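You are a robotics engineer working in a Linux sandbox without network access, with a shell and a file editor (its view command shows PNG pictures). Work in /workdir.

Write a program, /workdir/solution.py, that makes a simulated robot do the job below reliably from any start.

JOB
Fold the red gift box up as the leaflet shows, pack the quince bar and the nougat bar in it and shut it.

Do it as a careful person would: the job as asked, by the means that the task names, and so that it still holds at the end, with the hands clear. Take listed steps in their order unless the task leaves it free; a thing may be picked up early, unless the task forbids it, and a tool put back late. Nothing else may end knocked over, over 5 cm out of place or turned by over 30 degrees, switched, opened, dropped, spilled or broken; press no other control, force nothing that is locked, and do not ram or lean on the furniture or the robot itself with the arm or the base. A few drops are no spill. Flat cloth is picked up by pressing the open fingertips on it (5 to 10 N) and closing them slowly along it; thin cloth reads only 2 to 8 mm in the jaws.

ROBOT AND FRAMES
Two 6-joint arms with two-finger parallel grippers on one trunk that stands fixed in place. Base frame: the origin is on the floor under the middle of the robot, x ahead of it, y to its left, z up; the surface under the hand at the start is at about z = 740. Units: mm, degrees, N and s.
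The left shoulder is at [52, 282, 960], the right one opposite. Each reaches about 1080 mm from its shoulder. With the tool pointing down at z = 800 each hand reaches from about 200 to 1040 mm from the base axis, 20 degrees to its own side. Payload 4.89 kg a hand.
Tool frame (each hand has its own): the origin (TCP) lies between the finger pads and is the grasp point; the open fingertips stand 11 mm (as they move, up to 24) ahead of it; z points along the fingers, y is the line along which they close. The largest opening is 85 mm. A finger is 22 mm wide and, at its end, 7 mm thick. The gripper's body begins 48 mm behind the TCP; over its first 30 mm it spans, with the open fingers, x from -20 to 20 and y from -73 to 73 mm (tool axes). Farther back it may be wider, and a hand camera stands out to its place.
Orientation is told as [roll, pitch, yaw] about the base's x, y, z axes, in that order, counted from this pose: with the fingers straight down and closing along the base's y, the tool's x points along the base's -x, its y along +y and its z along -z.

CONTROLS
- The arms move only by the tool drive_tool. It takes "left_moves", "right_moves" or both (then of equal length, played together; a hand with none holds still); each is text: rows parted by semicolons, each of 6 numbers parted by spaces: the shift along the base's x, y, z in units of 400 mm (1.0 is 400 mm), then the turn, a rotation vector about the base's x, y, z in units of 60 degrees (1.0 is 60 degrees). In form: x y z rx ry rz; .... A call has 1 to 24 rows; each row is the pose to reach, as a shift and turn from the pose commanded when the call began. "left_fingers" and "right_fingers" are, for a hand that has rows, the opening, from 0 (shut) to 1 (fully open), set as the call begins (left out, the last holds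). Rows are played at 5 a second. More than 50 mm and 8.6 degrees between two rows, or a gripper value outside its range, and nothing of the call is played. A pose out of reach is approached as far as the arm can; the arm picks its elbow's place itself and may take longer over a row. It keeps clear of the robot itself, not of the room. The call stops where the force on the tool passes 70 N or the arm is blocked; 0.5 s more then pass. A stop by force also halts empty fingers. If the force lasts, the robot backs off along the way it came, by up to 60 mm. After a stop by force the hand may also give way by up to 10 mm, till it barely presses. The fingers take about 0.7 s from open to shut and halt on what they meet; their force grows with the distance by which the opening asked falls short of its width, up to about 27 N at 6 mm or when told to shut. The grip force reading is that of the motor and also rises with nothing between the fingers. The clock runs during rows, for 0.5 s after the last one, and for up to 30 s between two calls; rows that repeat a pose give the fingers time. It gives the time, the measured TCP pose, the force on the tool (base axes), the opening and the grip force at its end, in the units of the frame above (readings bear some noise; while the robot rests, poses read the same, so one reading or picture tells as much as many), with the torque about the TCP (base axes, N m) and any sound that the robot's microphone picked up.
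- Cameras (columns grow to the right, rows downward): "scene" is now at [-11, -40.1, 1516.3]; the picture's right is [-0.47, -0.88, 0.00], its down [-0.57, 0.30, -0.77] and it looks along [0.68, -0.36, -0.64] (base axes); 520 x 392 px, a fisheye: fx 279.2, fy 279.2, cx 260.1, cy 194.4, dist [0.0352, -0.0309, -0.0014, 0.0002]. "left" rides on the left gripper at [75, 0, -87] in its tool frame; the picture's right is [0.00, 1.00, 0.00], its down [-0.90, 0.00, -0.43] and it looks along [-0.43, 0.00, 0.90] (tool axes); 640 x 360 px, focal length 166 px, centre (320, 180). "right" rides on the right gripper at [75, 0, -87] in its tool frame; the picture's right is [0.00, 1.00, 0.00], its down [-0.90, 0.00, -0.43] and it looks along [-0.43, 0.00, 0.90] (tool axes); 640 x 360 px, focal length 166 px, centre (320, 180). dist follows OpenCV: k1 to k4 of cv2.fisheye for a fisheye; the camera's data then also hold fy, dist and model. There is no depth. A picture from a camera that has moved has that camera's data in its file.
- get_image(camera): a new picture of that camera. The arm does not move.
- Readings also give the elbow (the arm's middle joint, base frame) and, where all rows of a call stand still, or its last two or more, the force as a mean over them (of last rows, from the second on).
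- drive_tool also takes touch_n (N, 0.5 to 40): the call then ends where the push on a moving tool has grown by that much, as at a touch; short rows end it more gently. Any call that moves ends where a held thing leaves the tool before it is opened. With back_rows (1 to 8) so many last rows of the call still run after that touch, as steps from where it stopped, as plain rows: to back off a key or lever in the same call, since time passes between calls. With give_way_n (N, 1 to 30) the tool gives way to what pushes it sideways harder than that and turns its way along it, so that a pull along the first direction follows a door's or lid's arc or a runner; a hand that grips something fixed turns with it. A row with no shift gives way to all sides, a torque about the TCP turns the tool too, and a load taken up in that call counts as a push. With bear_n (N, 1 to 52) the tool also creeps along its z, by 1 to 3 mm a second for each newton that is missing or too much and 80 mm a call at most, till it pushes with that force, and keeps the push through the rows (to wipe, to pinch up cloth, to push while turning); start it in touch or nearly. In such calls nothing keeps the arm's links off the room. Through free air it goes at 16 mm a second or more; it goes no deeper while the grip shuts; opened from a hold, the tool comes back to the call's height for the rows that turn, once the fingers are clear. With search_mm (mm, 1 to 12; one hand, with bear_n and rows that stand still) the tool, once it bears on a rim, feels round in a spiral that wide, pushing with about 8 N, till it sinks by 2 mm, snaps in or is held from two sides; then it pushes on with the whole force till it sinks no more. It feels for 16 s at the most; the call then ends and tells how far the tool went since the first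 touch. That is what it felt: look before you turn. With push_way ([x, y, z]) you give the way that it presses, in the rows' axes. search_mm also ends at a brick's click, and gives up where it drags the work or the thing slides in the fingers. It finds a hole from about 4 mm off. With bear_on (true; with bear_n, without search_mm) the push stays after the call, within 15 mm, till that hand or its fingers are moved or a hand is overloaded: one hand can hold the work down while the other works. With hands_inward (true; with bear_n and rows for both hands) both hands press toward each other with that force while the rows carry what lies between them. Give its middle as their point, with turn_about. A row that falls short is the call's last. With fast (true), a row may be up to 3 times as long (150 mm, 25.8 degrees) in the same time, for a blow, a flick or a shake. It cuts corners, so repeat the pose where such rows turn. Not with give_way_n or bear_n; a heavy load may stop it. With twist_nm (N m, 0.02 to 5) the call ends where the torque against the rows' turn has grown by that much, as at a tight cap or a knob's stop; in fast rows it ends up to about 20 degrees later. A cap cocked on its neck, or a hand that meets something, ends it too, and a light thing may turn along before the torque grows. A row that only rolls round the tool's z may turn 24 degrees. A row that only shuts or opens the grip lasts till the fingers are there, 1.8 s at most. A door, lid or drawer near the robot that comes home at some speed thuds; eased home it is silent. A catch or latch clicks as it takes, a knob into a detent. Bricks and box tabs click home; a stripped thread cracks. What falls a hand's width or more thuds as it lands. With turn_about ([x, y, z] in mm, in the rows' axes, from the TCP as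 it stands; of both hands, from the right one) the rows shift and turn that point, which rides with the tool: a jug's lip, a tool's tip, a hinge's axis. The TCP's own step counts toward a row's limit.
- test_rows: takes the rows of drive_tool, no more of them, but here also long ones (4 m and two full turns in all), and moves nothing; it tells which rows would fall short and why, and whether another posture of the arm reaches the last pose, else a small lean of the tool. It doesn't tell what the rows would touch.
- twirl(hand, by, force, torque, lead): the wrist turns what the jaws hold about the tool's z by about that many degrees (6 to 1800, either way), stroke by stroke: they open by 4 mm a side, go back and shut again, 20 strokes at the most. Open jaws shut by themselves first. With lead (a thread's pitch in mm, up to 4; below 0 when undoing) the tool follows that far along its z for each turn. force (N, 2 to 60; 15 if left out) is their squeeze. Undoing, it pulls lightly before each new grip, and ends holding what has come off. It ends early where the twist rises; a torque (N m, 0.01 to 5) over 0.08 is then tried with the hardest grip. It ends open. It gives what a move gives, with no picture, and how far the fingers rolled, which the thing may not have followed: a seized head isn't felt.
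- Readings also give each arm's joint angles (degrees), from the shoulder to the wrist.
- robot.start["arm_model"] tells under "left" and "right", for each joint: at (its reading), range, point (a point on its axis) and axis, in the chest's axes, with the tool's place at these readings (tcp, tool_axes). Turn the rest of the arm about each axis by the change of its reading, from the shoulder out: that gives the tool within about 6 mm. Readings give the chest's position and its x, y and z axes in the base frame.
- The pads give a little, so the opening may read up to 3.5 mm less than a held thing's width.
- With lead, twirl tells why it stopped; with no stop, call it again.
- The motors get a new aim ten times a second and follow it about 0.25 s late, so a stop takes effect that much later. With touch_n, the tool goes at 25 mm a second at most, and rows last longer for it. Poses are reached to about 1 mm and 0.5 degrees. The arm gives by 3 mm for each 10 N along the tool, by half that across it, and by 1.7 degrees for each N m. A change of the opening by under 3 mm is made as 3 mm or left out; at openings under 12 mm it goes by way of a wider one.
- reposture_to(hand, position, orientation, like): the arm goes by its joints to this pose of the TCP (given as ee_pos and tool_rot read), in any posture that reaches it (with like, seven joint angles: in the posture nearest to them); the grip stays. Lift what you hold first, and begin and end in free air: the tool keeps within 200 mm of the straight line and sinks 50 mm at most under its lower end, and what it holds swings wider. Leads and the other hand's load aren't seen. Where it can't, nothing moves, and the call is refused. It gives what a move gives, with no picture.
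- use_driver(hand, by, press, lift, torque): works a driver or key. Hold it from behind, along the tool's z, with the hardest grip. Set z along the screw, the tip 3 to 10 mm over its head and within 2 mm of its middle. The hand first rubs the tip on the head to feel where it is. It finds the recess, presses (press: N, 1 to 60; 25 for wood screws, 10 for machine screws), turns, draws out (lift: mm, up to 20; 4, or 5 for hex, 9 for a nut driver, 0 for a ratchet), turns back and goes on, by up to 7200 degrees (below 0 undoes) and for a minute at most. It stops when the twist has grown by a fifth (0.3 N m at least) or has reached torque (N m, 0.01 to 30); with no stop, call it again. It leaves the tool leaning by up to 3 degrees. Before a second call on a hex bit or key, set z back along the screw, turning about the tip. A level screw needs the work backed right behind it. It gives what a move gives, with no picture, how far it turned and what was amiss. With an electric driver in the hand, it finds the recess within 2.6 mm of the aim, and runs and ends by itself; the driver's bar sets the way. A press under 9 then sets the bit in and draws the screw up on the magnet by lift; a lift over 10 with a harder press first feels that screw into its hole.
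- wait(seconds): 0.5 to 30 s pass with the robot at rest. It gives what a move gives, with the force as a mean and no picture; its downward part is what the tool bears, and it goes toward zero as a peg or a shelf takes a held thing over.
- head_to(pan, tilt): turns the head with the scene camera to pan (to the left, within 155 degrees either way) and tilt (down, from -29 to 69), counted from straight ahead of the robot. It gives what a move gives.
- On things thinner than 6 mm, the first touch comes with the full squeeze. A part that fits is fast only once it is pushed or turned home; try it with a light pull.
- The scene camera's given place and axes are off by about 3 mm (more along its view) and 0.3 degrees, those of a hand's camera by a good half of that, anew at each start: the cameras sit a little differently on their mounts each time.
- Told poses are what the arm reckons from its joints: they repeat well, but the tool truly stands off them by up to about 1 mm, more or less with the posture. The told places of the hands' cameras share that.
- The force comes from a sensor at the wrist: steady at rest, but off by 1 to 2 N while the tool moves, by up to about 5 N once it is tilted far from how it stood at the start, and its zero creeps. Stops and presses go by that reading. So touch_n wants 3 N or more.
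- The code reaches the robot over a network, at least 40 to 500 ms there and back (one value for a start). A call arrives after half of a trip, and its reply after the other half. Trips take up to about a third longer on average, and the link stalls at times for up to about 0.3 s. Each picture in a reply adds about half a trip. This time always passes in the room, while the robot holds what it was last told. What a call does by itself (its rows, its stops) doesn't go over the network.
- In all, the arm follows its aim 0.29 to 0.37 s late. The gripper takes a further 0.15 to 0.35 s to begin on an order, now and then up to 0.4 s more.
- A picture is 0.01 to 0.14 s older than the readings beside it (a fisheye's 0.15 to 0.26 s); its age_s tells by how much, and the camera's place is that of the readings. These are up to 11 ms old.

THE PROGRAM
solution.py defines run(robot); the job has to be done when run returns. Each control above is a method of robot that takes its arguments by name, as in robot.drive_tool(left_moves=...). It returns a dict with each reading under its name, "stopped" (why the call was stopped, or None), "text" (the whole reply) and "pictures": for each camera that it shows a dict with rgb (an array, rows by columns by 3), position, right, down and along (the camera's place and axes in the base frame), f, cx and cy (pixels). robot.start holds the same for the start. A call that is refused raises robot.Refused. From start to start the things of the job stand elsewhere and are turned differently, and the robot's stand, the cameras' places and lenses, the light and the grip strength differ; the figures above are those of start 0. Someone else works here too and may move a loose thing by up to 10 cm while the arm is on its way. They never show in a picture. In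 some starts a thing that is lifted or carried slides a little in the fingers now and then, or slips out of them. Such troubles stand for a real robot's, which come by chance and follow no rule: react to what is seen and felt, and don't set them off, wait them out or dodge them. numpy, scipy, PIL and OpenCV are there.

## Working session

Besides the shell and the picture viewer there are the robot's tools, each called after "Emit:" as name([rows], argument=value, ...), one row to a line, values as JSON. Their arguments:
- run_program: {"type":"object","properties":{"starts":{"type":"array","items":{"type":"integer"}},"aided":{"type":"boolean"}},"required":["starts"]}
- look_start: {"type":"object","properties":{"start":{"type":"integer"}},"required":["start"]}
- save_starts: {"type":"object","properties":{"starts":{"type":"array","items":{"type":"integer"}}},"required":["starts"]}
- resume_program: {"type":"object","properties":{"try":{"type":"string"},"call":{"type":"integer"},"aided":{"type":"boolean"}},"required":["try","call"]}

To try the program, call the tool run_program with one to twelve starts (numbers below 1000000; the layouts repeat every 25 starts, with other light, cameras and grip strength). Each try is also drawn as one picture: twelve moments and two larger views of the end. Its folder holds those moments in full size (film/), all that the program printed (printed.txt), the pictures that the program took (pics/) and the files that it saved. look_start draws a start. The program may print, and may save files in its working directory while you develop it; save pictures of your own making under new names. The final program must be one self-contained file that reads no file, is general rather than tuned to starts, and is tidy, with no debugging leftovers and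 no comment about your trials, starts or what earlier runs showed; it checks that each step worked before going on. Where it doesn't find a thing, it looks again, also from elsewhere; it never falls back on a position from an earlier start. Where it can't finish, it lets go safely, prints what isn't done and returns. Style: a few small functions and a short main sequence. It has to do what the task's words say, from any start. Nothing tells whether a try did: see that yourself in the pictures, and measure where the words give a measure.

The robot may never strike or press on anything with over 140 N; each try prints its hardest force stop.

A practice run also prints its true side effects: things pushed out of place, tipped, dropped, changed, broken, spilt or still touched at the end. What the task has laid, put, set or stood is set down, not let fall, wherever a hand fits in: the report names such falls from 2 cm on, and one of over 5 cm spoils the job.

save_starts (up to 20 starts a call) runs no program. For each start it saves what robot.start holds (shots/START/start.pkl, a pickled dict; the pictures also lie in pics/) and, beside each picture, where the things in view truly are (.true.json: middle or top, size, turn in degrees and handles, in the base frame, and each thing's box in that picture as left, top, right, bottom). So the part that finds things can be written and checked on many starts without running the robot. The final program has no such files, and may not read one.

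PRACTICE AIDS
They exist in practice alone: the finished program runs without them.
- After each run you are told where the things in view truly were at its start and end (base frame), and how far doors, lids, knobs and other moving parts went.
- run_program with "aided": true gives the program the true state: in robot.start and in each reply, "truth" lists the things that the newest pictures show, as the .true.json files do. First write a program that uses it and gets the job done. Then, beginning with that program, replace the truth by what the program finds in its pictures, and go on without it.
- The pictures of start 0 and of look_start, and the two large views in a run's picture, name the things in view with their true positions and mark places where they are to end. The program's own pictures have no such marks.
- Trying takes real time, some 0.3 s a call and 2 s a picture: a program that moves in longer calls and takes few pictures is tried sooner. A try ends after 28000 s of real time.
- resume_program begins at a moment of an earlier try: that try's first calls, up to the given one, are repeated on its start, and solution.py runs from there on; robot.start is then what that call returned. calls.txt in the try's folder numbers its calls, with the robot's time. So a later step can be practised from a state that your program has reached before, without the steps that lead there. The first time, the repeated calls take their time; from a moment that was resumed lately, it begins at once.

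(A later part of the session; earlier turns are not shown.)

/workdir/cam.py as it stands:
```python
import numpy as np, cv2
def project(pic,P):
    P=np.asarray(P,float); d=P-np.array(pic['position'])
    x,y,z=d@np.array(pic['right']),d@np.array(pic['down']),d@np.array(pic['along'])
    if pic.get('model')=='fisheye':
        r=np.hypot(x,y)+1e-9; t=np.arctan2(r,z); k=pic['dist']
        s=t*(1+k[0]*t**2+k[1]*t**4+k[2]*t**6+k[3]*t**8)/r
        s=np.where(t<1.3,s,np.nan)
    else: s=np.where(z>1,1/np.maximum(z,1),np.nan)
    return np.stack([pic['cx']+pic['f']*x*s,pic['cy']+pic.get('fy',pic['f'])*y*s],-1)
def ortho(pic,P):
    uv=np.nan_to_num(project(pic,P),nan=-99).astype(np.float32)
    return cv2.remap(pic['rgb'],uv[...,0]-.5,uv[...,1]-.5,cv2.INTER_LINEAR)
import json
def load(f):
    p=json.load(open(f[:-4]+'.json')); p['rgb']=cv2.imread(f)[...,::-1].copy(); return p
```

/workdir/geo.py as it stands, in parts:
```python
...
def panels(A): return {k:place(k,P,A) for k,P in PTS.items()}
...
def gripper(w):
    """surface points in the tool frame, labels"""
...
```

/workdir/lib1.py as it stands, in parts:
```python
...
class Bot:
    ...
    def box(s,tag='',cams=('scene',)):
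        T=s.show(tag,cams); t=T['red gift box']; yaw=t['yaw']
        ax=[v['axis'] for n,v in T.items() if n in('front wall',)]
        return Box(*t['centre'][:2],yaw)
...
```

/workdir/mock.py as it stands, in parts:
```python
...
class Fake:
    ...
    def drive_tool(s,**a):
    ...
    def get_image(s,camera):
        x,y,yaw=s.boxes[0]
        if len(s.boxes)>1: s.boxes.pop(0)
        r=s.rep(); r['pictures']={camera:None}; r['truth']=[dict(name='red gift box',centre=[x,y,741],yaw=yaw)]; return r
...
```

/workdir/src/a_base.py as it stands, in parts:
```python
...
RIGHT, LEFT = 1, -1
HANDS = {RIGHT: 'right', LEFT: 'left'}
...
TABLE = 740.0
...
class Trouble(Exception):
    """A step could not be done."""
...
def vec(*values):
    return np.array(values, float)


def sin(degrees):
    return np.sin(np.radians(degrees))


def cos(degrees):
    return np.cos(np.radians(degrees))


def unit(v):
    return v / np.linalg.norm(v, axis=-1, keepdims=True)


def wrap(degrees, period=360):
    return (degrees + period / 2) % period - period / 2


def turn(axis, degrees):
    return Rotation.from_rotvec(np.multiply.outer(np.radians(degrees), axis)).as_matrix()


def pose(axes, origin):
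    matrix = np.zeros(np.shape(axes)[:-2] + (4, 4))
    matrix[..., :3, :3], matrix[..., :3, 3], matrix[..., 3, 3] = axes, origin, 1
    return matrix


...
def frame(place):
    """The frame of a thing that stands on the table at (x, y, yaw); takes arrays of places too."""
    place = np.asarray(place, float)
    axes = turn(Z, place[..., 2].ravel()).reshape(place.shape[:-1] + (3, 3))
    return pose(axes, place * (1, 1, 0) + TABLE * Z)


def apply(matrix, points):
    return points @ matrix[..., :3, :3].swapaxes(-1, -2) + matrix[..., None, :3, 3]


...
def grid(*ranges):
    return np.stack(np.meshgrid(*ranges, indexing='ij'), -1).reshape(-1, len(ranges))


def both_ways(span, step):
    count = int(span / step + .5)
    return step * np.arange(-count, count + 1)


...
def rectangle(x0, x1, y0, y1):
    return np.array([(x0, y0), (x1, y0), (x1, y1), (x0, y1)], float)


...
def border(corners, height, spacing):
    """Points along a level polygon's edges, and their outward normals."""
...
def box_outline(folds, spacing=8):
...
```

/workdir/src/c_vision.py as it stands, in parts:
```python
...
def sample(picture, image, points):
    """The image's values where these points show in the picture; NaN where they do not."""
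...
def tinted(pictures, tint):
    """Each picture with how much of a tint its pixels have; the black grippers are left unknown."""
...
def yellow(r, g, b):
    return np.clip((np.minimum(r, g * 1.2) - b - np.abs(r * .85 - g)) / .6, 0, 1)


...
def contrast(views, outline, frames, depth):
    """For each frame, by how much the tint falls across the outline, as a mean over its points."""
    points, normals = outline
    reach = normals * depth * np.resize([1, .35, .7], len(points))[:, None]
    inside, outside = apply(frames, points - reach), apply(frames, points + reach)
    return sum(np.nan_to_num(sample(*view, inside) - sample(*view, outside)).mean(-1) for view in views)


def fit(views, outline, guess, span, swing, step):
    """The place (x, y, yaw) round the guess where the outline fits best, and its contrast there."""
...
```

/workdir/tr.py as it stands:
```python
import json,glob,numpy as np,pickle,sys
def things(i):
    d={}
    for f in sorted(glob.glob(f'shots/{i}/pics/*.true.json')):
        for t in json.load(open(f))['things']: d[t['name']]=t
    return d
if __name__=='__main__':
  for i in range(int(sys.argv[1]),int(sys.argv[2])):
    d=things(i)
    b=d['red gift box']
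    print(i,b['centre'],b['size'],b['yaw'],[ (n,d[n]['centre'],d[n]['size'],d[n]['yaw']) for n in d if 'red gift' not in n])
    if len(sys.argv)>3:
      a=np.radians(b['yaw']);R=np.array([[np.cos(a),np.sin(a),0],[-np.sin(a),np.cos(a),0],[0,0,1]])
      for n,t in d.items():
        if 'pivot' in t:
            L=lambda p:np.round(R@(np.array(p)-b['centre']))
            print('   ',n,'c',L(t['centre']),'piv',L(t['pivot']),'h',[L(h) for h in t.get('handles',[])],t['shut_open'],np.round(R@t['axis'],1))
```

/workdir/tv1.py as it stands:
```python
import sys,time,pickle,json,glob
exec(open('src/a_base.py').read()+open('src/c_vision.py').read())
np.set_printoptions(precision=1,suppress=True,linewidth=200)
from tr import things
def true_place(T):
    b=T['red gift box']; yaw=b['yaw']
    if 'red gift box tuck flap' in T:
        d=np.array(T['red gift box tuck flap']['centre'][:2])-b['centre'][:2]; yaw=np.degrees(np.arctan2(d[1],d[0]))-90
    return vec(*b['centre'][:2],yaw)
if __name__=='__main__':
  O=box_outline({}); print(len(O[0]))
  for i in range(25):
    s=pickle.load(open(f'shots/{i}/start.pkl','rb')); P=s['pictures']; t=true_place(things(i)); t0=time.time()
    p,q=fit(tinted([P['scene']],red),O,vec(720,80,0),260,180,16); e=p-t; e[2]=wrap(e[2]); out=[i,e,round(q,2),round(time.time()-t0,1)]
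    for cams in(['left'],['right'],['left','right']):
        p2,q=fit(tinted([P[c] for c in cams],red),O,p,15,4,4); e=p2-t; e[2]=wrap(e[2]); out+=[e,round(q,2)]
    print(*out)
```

View /workdir/v/a.png

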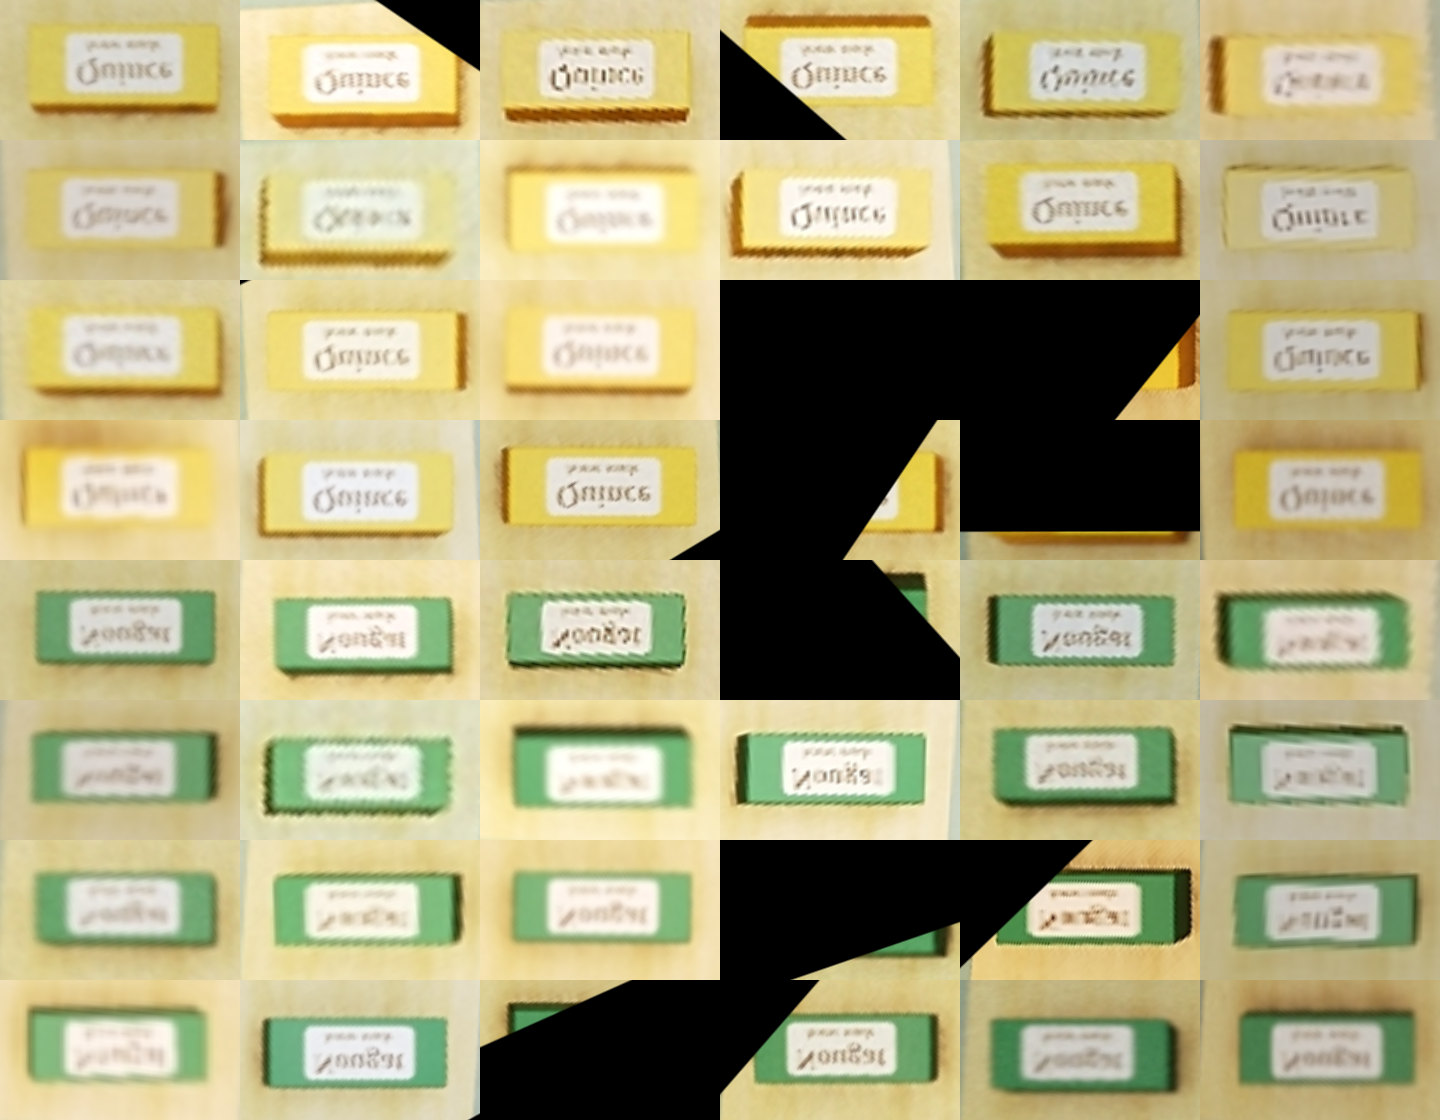

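```bash
cd /workdir && python3 - <<'E'
s=open('src/c_vision.py').read()
s=s.replace("np.clip((np.minimum(r, g * 1.2) - b - np.abs(r * .85 - g)) / .6, 0, 1)","np.clip((np.minimum(r, g * 1.2) - b) / .6, 0, 1)")
s+='''
Bar = namedtuple('Bar', 'name length width height tint slot')
BARS = Bar('quince bar', 95, 40, 18, yellow, -29), Bar('nougat bar', 90, 36, 17, green, 31)
BOARD = 8


def bar_outline(bar, floor):
    """The bar's upper and lower edges, and those of its white label."""
    corners = rectangle(-.5, .5, -.5, .5) * (bar.length, bar.width)
    label = border(corners * (.6, .8), floor + bar.height, 3)
    parts = border(corners, floor + bar.height, 6), border(corners, floor, 6), (label[0], -label[1])
    return tuple(map(np.vstack, zip(*parts)))


def find_edge(pictures, box):
    """The table's edge between the robot and the box, as a place with y pointing onto the table."""
    views = tinted(pictures, pale)
    line = np.outer(both_ways(330, 10), X), np.tile(-Y, (67, 1))
    yaws, distances = grid(np.arange(-160, -20, 1.), np.arange(-30, 400, 5.)).T
    places = np.stack([box[0] + distances * sin(yaws), box[1] - distances * cos(yaws), yaws], -1)
    return fit(views, line, places[contrast(views, line, frame(places), 10).argmax()], 4, 1.5, 2)

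'''
open('src/c_vision.py','w').write(s)
E
cat > tv5.py <<'E'
from tv1 import *
for i in range(25):
    P=pickle.load(open(f'shots/{i}/start.pkl','rb'))['pictures']; T=things(i); out=[i]; t0=time.time()
    for bar in BARS:
        t=vec(*T[bar.name]['centre'][:2],T[bar.name]['yaw']); O=bar_outline(bar,BOARD)
        p,q=fit(tinted([P['scene']],bar.tint),O,vec(640,0,0),380,90,8); e=p-t; e[2]=wrap(e[2],180); out+=[e,round(q,2)]
        p,q=fit(tinted([P['right']],bar.tint),O,p,20,15,4); e=p-t; e[2]=wrap(e[2],180); out+=[e,round(q,2),'|']
    b=true_place(T)
    for c in(['scene'],['left','right']):
        e,q=find_edge([P[k] for k in c],b); out+=['%.1f %.1f q%.2f'%(e[2],(vec(650,150,0)-e)[:2]@frame(e)[:2,1],q)]
    print(*out,round(time.time()-t0))
E
python3 tv5.py
```

```text
0 [-14.1   2.3   0.7] 0.15 [-3.4  1.4 -0.1] 0.28 | [-16.    2.1  -1.7] 0.19 [-3.5  1.2  0. ] 0.42 | -135.4 63.0 q0.63 -134.9 56.2 q1.17 3
1 [ 4.3  2.2 -0. ] 0.15 [ 1.2 -2.3 -0. ] 0.25 | [2.2 4.6 1. ] 0.2 [ 0.9 -0.7 -0.7] 0.34 | -135.2 102.6 q0.44 -134.9 104.0 q0.63 3
2 [-2.7  0.2  0.7] 0.15 [ 1.8 -0.3 -0.1] 0.21 | [-4.4 -1.1  0.4] 0.2 [2.3 1.5 0.4] 0.37 | -135.0 56.6 q0.57 -134.9 53.6 q1.01 3
3 [2.7 3.4 0.1] 0.16 [ 1.8 -1.9  0.9] 0.24 | [ 3.1  3.7 -1. ] 0.24 [ 0.4 -3.  -5.2] 0.04 | -135.1 55.1 q0.49 -134.9 54.6 q0.85 2
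4 [8.  4.8 4.8] 0.11 [-0.5  3.4  0.8] 0.26 | [ 4.8  5.5 -0.6] 0.21 [0.8 2.8 0.7] 0.42 | -134.5 105.3 q0.42 -134.7 105.8 q0.93 2
5 [ 7.4 11.2  0.9] 0.09 [ 1.7  1.9 -0.3] 0.14 | [ 4.8 14.   0.4] 0.11 [0.4 3.3 0.4] 0.21 | -89.9 45.8 q0.56 -90.1 49.2 q1.23 2
6 [4.1 1.  0.3] 0.11 [-1.2 -0.4  0.3] 0.19 | [ 1.1  2.  -1.8] 0.19 [-0.2  0.7  0.3] 0.24 | -134.9 2.8 q0.47 -134.8 5.4 q0.74 3
7 [ 5.6 -1.4  4.9] 0.09 [-2.4  1.7  1.8] 0.15 | [3.3 0.7 1.7] 0.14 [1.1 1.6 0. ] 0.25 | -135.1 3.3 q0.44 -134.7 5.1 q0.69 2
8 [ 0.6 -2.3  1.3] 0.11 [1.  0.3 0.1] 0.19 | [-0.7 -3.   0.9] 0.17 [2.  1.4 0.1] 0.32 | -135.1 103.2 q0.51 -134.9 102.6 q0.86 3
9 [ 0.5 -3.7 -0.3] 0.15 [ 0.5 -1.9  0.1] 0.2 | [-0.  -5.4  3.3] 0.24 [ 1.7 -0.5 -0.1] 0.42 | -134.9 102.2 q0.63 -134.8 103.4 q1.33 2
10 [6.7 3.1 0.6] 0.11 [-2.7  3.1 -0.2] 0.29 | [3.9 6.2 0.8] 0.16 [-2.7  2.2 -0.4] 0.4 | -134.9 3.7 q0.61 -135.0 7.6 q1.21 2
11 [9.6 3.1 1.6] 0.14 [-0.7 -1.4  0.8] 0.15 | [ 9.1  1.1 -0. ] 0.19 [-0.3 -0.6  0.8] 0.3 | -134.9 151.3 q0.63 -135.1 155.5 q1.32 3
12 [1.9 1.3 0.7] 0.13 [-2.1  0.4  0.3] 0.24 | [-0.3  2.4  0.5] 0.17 [-1.6  2.4  0.5] 0.31 | -134.8 5.7 q0.65 -134.8 6.1 q1.16 3
13 [-4.2  0.6 -2.9] 0.16 [ 0.2 -1.1 -0.1] 0.2 | [-5.8  0.   0. ] 0.22 [ 0.9 -0.4 -0.4] 0.33 | -134.9 57.8 q0.65 -134.9 54.7 q0.90 2
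14 [-3.7  3.6 -1.1] 0.11 [0.3 0.9 0.9] 0.2 | [-5.8  8.   1.8] 0.17 [0.  3.1 0.5] 0.31 | -135.0 110.3 q0.40 -134.8 104.4 q0.78 2
15 [-1.4  3.8 -1.5] 0.15 [-28.6 -23.3 -22.1] 0.0 | [-2.6  2.2  0.2] 0.23 [ 3.6 -5.4  3.1] 0.07 | -135.1 106.2 q0.47 -134.8 102.9 q0.64 2
16 [-5.7 -1.2 -0.3] 0.15 [ 6.3 -2.1  0.5] 0.02 | [-6.  -0.2  2.4] 0.18 [ 2.  -1.5 -0.9] 0.3 | -134.8 108.4 q0.31 -135.7 103.5 q0.30 2
17 [-5.5  3.1 -0.7] 0.14 [-0.1 -1.3  0.1] 0.26 | [-7.3  1.6  1. ] 0.21 [ 1.6 -0.6  0.1] 0.32 | -134.9 161.0 q0.61 -135.0 155.6 q0.94 2
18 [5.  5.6 1.4] 0.13 [-0.7 -1.9  0.7] 0.18 | [-0.2  4.1 -0.3] 0.15 [0.7 0.1 0.1] 0.22 | -134.9 56.6 q0.57 -134.9 52.1 q1.10 2
19 [ 6.   1.8 -0.9] 0.13 [-1.1 -1.3  0.3] 0.27 | [5.5 2.  1.1] 0.2 [-0.7 -1.5  0.3] 0.5 | -135.5 101.4 q0.46 -135.0 102.3 q0.68 2
20 [ 0.  -5.9 -0.9] 0.14 [0.9 2.1 0.3] 0.35 | [-0.9 -6.6  2.2] 0.25 [-3.6  0.1  6.4] 0.05 | -135.3 99.5 q0.66 -135.1 105.4 q1.07 2
21 [ 3.7 -3.4 -1.4] 0.12 [-0.3 -1.6  3. ] 0.08 | [ 3.6 -1.7  0.2] 0.15 [ 0.1 -1.2  0.2] 0.37 | -135.1 99.8 q0.58 -135.6 102.4 q0.82 2
22 [ 0.  -4.3 -0.2] 0.11 [ 6.2 -1.2 -0.2] 0.04 | [ 1.3 -5.6  8.6] 0.18 [1.3 0.6 0.2] 0.44 | -135.0 51.0 q0.63 -135.0 53.4 q1.23 2
23 [ 4.9 -4.8  1.1] 0.11 [ 3.1 -1.2 -0.1] 0.28 | [ 4.7 -2.7  2. ] 0.11 [2.5 0.4 0.3] 0.35 | -134.8 101.3 q0.62 -135.6 102.9 q0.69 2
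24 [-0.3  0.6  0.4] 0.12 [-2.6 -3.4  0.4] 0.15 | [-2.   1.9  1.6] 0.16 [-2.5 -2.6  0.3] 0.24 | -135.0 53.6 q0.61 -135.0 54.1 q0.70 2
```

```bash
cd /workdir && cat > src/b_arms.py <<'E'

# ---------------------------------------------------------------- the arms

SHOULDER = vec(60, -420, 960)
JOINT_RANGES = np.array([(-170, 170), (-95, 112), (2, 164), (-66, 273), (12, 168), (-175, 175)])
HAND_BALLS = np.array([(0, 0, 10), (0, 45, -60), (0, -45, -60), (75, 0, -100), (0, 0, -105), (0, 0, -175)])
BALL_RADII = vec(14, 22, 22, 25, 44, 42, 44, 44, 44, 42, 42, 50)

# Poses to pass for each hand, finger openings, mm per row, and seconds to stay at the end.
Move = namedtuple('Move', 'paths grip step pause', defaults=({}, 45, 0))


def dot(a, b):
    return np.sum(a * b, -1)


def posture(side, tool):
    """Joint angles for tool poses, the reach to spare in mm, and the middles of balls that cover the arm."""
    flip = vec(1, side, 1)
    ahead, across = tool[..., :3, 2] * flip, tool[..., :3, 0] * flip
    wrist = tool[..., :3, 3] * flip - 242 * ahead - SHOULDER
    radius = np.maximum(np.hypot(wrist[..., 0], wrist[..., 1]), 134)
    q1 = np.arctan2(wrist[..., 1], wrist[..., 0]) - np.arcsin(134 / radius)
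    out = np.cos(q1)[..., None] * X + np.sin(q1)[..., None] * Y
    normal = np.cross(Z, out)
    link = unit(np.cross(ahead, normal))
    bend = wrist - 100 * link
    end = bend - 134 * normal
    length = np.linalg.norm(end, axis=-1)
    q3 = np.arccos(np.clip((length ** 2 - 425 ** 2 - 392 ** 2) / (2 * 425 * 392), -1, 1))
    q2 = np.arctan2(dot(end, out), end[..., 2]) - np.arctan2(392 * np.sin(q3), 425 + 392 * np.cos(q3))
    q4 = q2 + q3 + np.pi / 2 - np.arctan2(dot(link, out), link[..., 2])
    q6 = np.arctan2(-dot(across, np.cross(ahead, link)), -dot(across, link))
    elbow = 425 * (np.sin(q2)[..., None] * out + np.cos(q2)[..., None] * Z)
    balls = np.stack([wrist, bend, end, .75 * end + .25 * elbow, .5 * (end + elbow), elbow], -2)
    joints = np.degrees(np.stack([q1, q2, q3, q4, np.arccos(dot(ahead, normal)), q6], -1))
    return joints, 812 - length, np.concatenate([apply(tool, HAND_BALLS), (balls + SHOULDER) * flip], -2)


def between(side, start, end, shares):
    """Poses on the straight way; the hand rolls the way round that its last joint allows."""
    swing = Rotation.from_matrix(end[:3, :3] @ start[:3, :3].T).as_rotvec(degrees=True)

    def straight(t):
        return pose(turn(swing, t) @ start[:3, :3], start[:3, 3] + np.outer(t, end[:3, 3] - start[:3, 3]))

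    roll = posture(side, straight(np.linspace(0, 1, 13)))[0][:, 5]
    unwind = side * (roll[-1] - np.unwrap(roll, period=360)[-1])
    return straight(shares) @ pose(turn(Z, unwind * shares), 0)


def rows_through(starts, paths, step):
    """Rows for both hands, in step with each other, that lead through the poses of their paths."""
    count = max(map(len, paths.values()), default=1)
    stops = {s: [starts[s], *paths.get(s, [])] for s in HANDS}
    stops = {s: stops[s] + stops[s][-1:] * (count + 1 - len(stops[s])) for s in HANDS}
    rows = {s: [] for s in HANDS}
    for i in range(count):
        needed = 1
        for s in HANDS:
            way = between(s, *stops[s][i:i + 2], np.linspace(0, 1, 9))
            swing = Rotation.from_matrix(way[1:, :3, :3] @ way[:-1, :3, :3].swapaxes(1, 2)).magnitude().max()
            needed = max(needed, np.linalg.norm(way[-1, :3, 3] - way[0, :3, 3]) / step, np.degrees(swing))
        for s in HANDS:
            rows[s] += list(between(s, *stops[s][i:i + 2], np.linspace(0, 1, int(needed + .999) + 1)[1:]))
    return rows


class Arms:
    """Drives both hands to absolute poses."""

    def __init__(self, robot):
        self.robot, self.reading = robot, robot.start
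        self.told = {s: self.measured(s) for s in HANDS}
        self.aim = dict(self.told)

    def measured(self, side):
        axes = Rotation.from_euler('xyz', self.reading[HANDS[side] + '_tool_rot'], degrees=True).as_matrix()
        return pose(axes * (-1, 1, -1), self.reading[HANDS[side] + '_ee_pos'])

    def width(self, side):
        return self.reading[HANDS[side] + '_gripper_width']

    def lift_force(self, side):
        return self.reading[HANDS[side] + '_ft_force'][2]

    def pictures(self, *cameras):
        return [self.robot.get_image(camera=camera)['pictures'][camera] for camera in cameras]

    def play(self, moves, base=np.eye(4)):
        for move in moves:
            self.go({s: [base @ p for p in path] for s, path in move.paths.items()}, *move[1:])

    def go(self, paths, grip={}, step=45, pause=0):
        rows = rows_through(self.aim, paths, step)
        rows = {s: rows[s] + rows[s][-1:] * round(pause * 5) for s in HANDS}
        for _ in range(len(rows[LEFT]) // 20 + 6):
            done = self.send({s: rows[s][:20] for s in HANDS}, grip)
            rows, grip = {s: rows[s][done:] for s in HANDS}, {}
            if not rows[LEFT]:
                return
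            if done < 20:
                rows = rows_through(self.told, rows, 49)
        raise Trouble('the hands kept stopping')

    def send(self, rows, grip):
        """Plays one call's rows and returns how many of them are done."""
        order = {HANDS[s] + '_fingers': width / 85 for s, width in grip.items()}
        for s, hand in HANDS.items():
            poses, told = np.array(rows[s]), self.told[s]
            turns = Rotation.from_matrix(poses[:, :3, :3] @ told[:3, :3].T).as_rotvec(degrees=True)
            table = np.hstack([(poses[:, :3, 3] - told[:3, 3]) / 400, turns / 60])
            order[hand + '_moves'] = ';'.join(' '.join(f'{v:.5f}' for v in row) for row in table)
        self.reading = self.robot.drive_tool(**order)
        text = self.reading['text']
        if not self.reading['stopped'] and 'out of reach' not in text:
            self.told = {s: rows[s][-1] for s in HANDS}
            self.aim = dict(self.told)
            return len(rows[LEFT])
        self.told = {s: self.measured(s) for s in HANDS}
        self.aim = dict(self.told)
        if 'left the tool' not in text:
            raise Trouble(self.reading['stopped'] or 'a pose was out of reach')
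        return int(text.split('in row ')[1].split()[0]) - 1

E
cat > src/d_room.py <<'E'

# ---------------------------------------------------------------- the room

class Room:
    """The table top and what stands on it, as maps of distances."""
    CELL, CORNER, SHAPE = 10, vec(100, -800), (130, 160)
    LOW, TALL = 28, 280

    def __init__(self, picture, box, edge, bars):
        self.edge = edge
        cells = self.CORNER + self.CELL * grid(*map(np.arange, self.SHAPE)).reshape(*self.SHAPE, 2)
        points = np.dstack([cells, np.full(self.SHAPE, TABLE)])
        hue = sample(*tinted([picture], lambda r, g, b: g / (r + .02))[0], points)
        inward = apply(np.linalg.inv(frame(edge)), points)[..., 1]
        flat = apply(frame(box), box_outline({})[0])[:, :2]
        blank = self.hull((flat - self.CORNER) / self.CELL)
        blank = ndimage.binary_dilation(blank, iterations=3)
        near = ndimage.binary_dilation(blank, iterations=8) & ~blank & (inward > 20)
        bare = ndimage.binary_opening((np.abs(hue / np.nanmedian(hue[near]) - 1.04) < .1) & (inward > 0), iterations=2)
        labels = ndimage.label(bare)[0]
        top = self.hull(np.argwhere(np.isin(labels, labels[near & bare]) | blank & (inward > 0)))
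        things = ndimage.binary_opening(ndimage.binary_erosion(top, iterations=2) & ~bare & ~blank, np.ones((3, 3)))
        middle, along = np.mean(bars, 0)[:2], frame(bars[0])[:2, :2] + 0
        board = np.linalg.norm(cells - middle, axis=-1) < 150
        self.top = self.distances(~(top | (inward < 30)))
        self.low, self.tall = self.distances(things & board), self.distances(things & ~board)
        self.dbg = hue, top, things, board

    def hull(self, cells):
        corners = cv2.convexHull(np.round(cells[:, ::-1]).astype(np.int32))
        return cv2.fillConvexPoly(np.zeros(self.SHAPE, np.uint8), corners, 1) > 0

    def distances(self, mask):
        return (ndimage.distance_transform_edt(~mask) - ndimage.distance_transform_edt(mask)) * self.CELL

E
cat > tv6.py <<'E'
from tv1 import *
exec(open('src/d_room.py').read())
import cam
ims=[]
for i in range(25):
    P=pickle.load(open(f'shots/{i}/start.pkl','rb'))['pictures']; T=things(i)
    b=true_place(T); e,q=find_edge([P['scene']],b)
    R=Room(P['scene'],b,e,[vec(*T[bar.name]['centre'][:2],T[bar.name]['yaw']) for bar in BARS])
    hue,top,th,board=R.dbg
    cells=R.CORNER+R.CELL*grid(*map(np.arange,R.SHAPE)).reshape(*R.SHAPE,2)
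    im=cam.ortho(P['scene'],np.dstack([cells,np.full(R.SHAPE,TABLE)]))[...,::-1].copy()
    im[~top]//=2; im[th&board,0]=255; im[th&~board,0]=255; im[th&~board,1]=0
    ims.append(cv2.resize(im[::-1,::-1],None,fx=1.8,fy=1.8))
cv2.imwrite('v/a.png',np.vstack([np.hstack(ims[i:i+5]) for i in range(0,25,5)]))
E
python3 tv6.py
```

```text
(no output)
```

View /workdir/v/a.png

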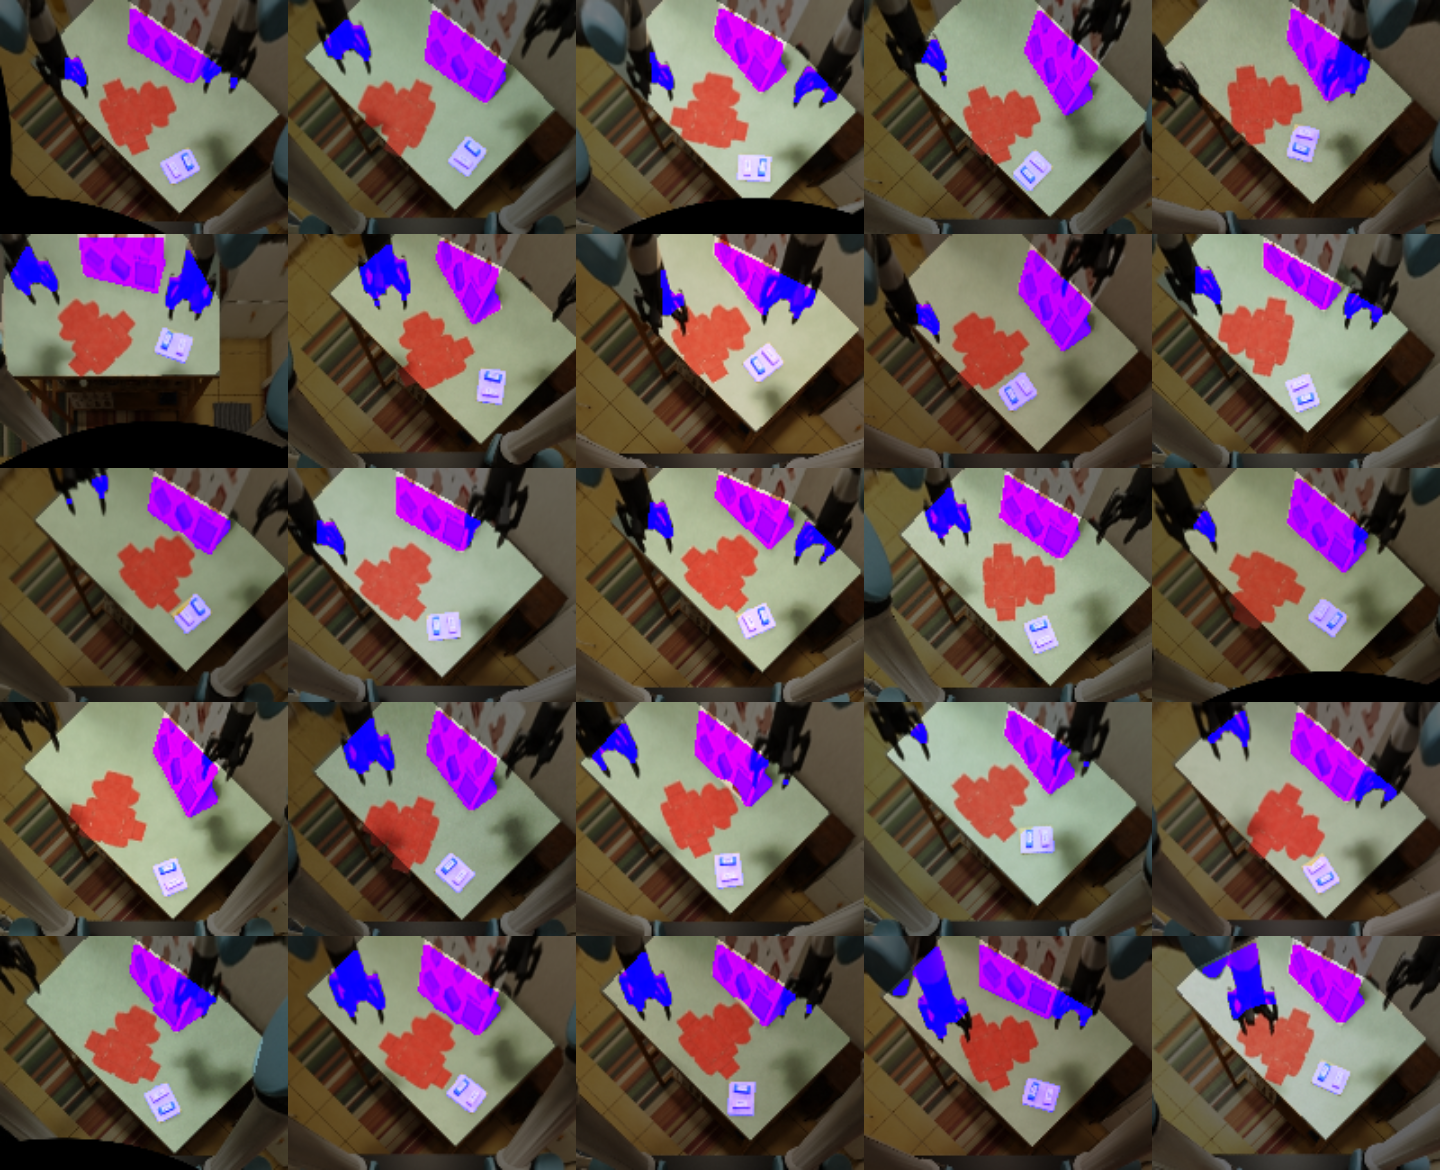

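```bash
cd /workdir && cat > ob1.py <<'E'
import geo,numpy as np
from scipy.spatial import cKDTree
exec(open('src/a_base.py').read()+open('src/b_arms.py').read())
np.set_printoptions(precision=1,suppress=True,linewidth=200)
G,lab=geo.gripper(0); keep=G[:,2]<24-14; G=G[keep]; lab=lab[keep]; GT=cKDTree(G)
ST=frame([(645,137,-135),(600,233,-135),(560,265,-135),(700,120,-135),(660,90,-90),(620,180,-135),(720,210,-135)])
def lean(x,y,camera):
    ahead=-unit(vec(x,y,1)); across=unit(camera-ahead*(camera@ahead))
    return np.array([across,np.cross(ahead,across),ahead]).T
def push(a,az,el,roll,x,r=45):
    R=lean(cos(az)*cos(el)/sin(el),sin(az)*cos(el)/sin(el),Z)@turn(Z,roll); n=vec(0,-sin(a),cos(a))
    pad=vec(11*np.sign(R[:,0]@n),7*np.sign(R[:,1]@n),24)
    return pose(R,vec(x,56,1)+r*vec(0,cos(a),sin(a))-n-R@pad)
def ev(T,a):
    P=np.vstack([p[::3] for k,p in geo.panels({'bw':a-4}).items() if k in('bw','lid','beR','wR','owR','iwR')])
    d,i=GT.query(apply(np.linalg.inv(T),P),distance_upper_bound=30); j=d.argmin()
    q,sp,B=posture(1,ST@T); lo,hi=JOINT_RANGES.T; o=(q-lo)%360
    return d[j],lab[min(i[j],len(lab)-1)],apply(T,G)[:,2].min(),(B[:,6:,2]-TABLE-44).min(),sp.min(),np.minimum(o,hi-lo-o).min(),q[:,5]
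if __name__=='__main__':
 for a in(50,70,100):
  res=[]
  for az,el,roll,x in product(range(30,81,10),range(20,46,5),range(-180,180,30),(70,78)):
    T=push(a,az,el,roll,x); 
    if T[:3,2]@vec(0,-sin(a),cos(a))<.1: continue
    e=ev(T,a); res.append((min(e[0]*8,e[2]*3,e[3],e[4],e[5]*3),az,el,roll,x,*e))
  print(a)
  for r in sorted(res,key=lambda r:-r[0])[:7]: print('  ',*[round(v) if isinstance(v,float) else v for v in r])
E
python3 ob1.py
```

```text
50
   8 40 30 -60 70 1 k- 14 53 14 20 [ 53.8  69.3  74.9  50.1 -20.7  61.3  62.4]
   8 40 30 120 70 1 k+ 14 53 14 16 [-126.2 -110.7 -105.1 -129.9  159.3 -118.7 -117.6]
   7 40 30 30 70 1 f- 17 51 19 10 [143.9 159.5 165.1 140.1  69.1 151.4 152.5]
   7 40 25 30 70 1 f- 13 23 7 6 [145.9 163.  168.8 141.6  63.9 154.3 155.7]
   6 40 30 -120 78 1 f+ 24 62 12 20 [ -6.4   9.2  14.7 -10.1 -80.6   1.1   2.3]
   5 40 30 0 78 1 k- 23 54 15 19 [113.  128.8 134.4 109.2  38.8 120.6 121.8]
   5 40 30 120 78 1 f- 14 53 16 16 [-127.  -111.2 -105.5 -130.8  158.8 -119.4 -118.2]
70
   21 40 30 120 70 3 f- 22 59 27 16 [-124.4 -109.1 -103.6 -128.3  159.5 -117.  -116.2]
   21 40 30 -60 70 3 f+ 22 59 27 20 [ 55.6  70.9  76.4  51.7 -20.5  63.   63.8]
   18 40 30 -30 78 2 f- 31 64 25 20 [ 85.  100.5 106.   81.2   9.3  92.5  93.4]
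   17 40 25 -60 78 3 f+ 12 32 17 15 [ 56.8  74.   79.7  52.5 -26.3  65.3  66.6]
   17 40 25 120 78 3 f- 12 32 17 15 [-123.2 -106.  -100.3 -127.5  153.7 -114.7 -113.4]
   17 30 25 -30 78 2 f- 28 26 63 20 [105.5 117.9 122.1 102.1  14.2 111.7 112.4]
   17 40 30 -30 70 2 f- 31 64 23 20 [ 85.8 100.9 106.3  82.    9.9  93.1  94. ]
100
   51 40 35 90 70 6 f- 38 89 57 19 [-152.7 -139.1 -134.  -156.5  134.8 -146.2 -146. ]
   51 40 35 -90 70 6 f+ 38 89 57 25 [ 27.3  40.9  46.   23.5 -45.2  33.8  34. ]
   47 40 30 -60 78 6 f- 35 70 48 20 [ 58.6  73.4  78.8  54.5 -20.2  65.8  66.2]
   46 40 30 -90 70 7 f+ 30 63 46 20 [ 28.8  43.5  48.8  24.8 -49.9  36.   36.4]
   46 40 30 90 70 7 f- 30 63 46 20 [-151.2 -136.5 -131.2 -155.2  130.1 -144.  -143.6]
   46 40 35 -60 78 6 f- 41 96 58 25 [ 57.1  70.9  76.   53.4 -15.4  63.8  63.9]
   46 40 30 -60 70 6 f- 35 70 46 21 [ 59.3  73.8  79.1  55.3 -19.6  66.4  66.7]
```

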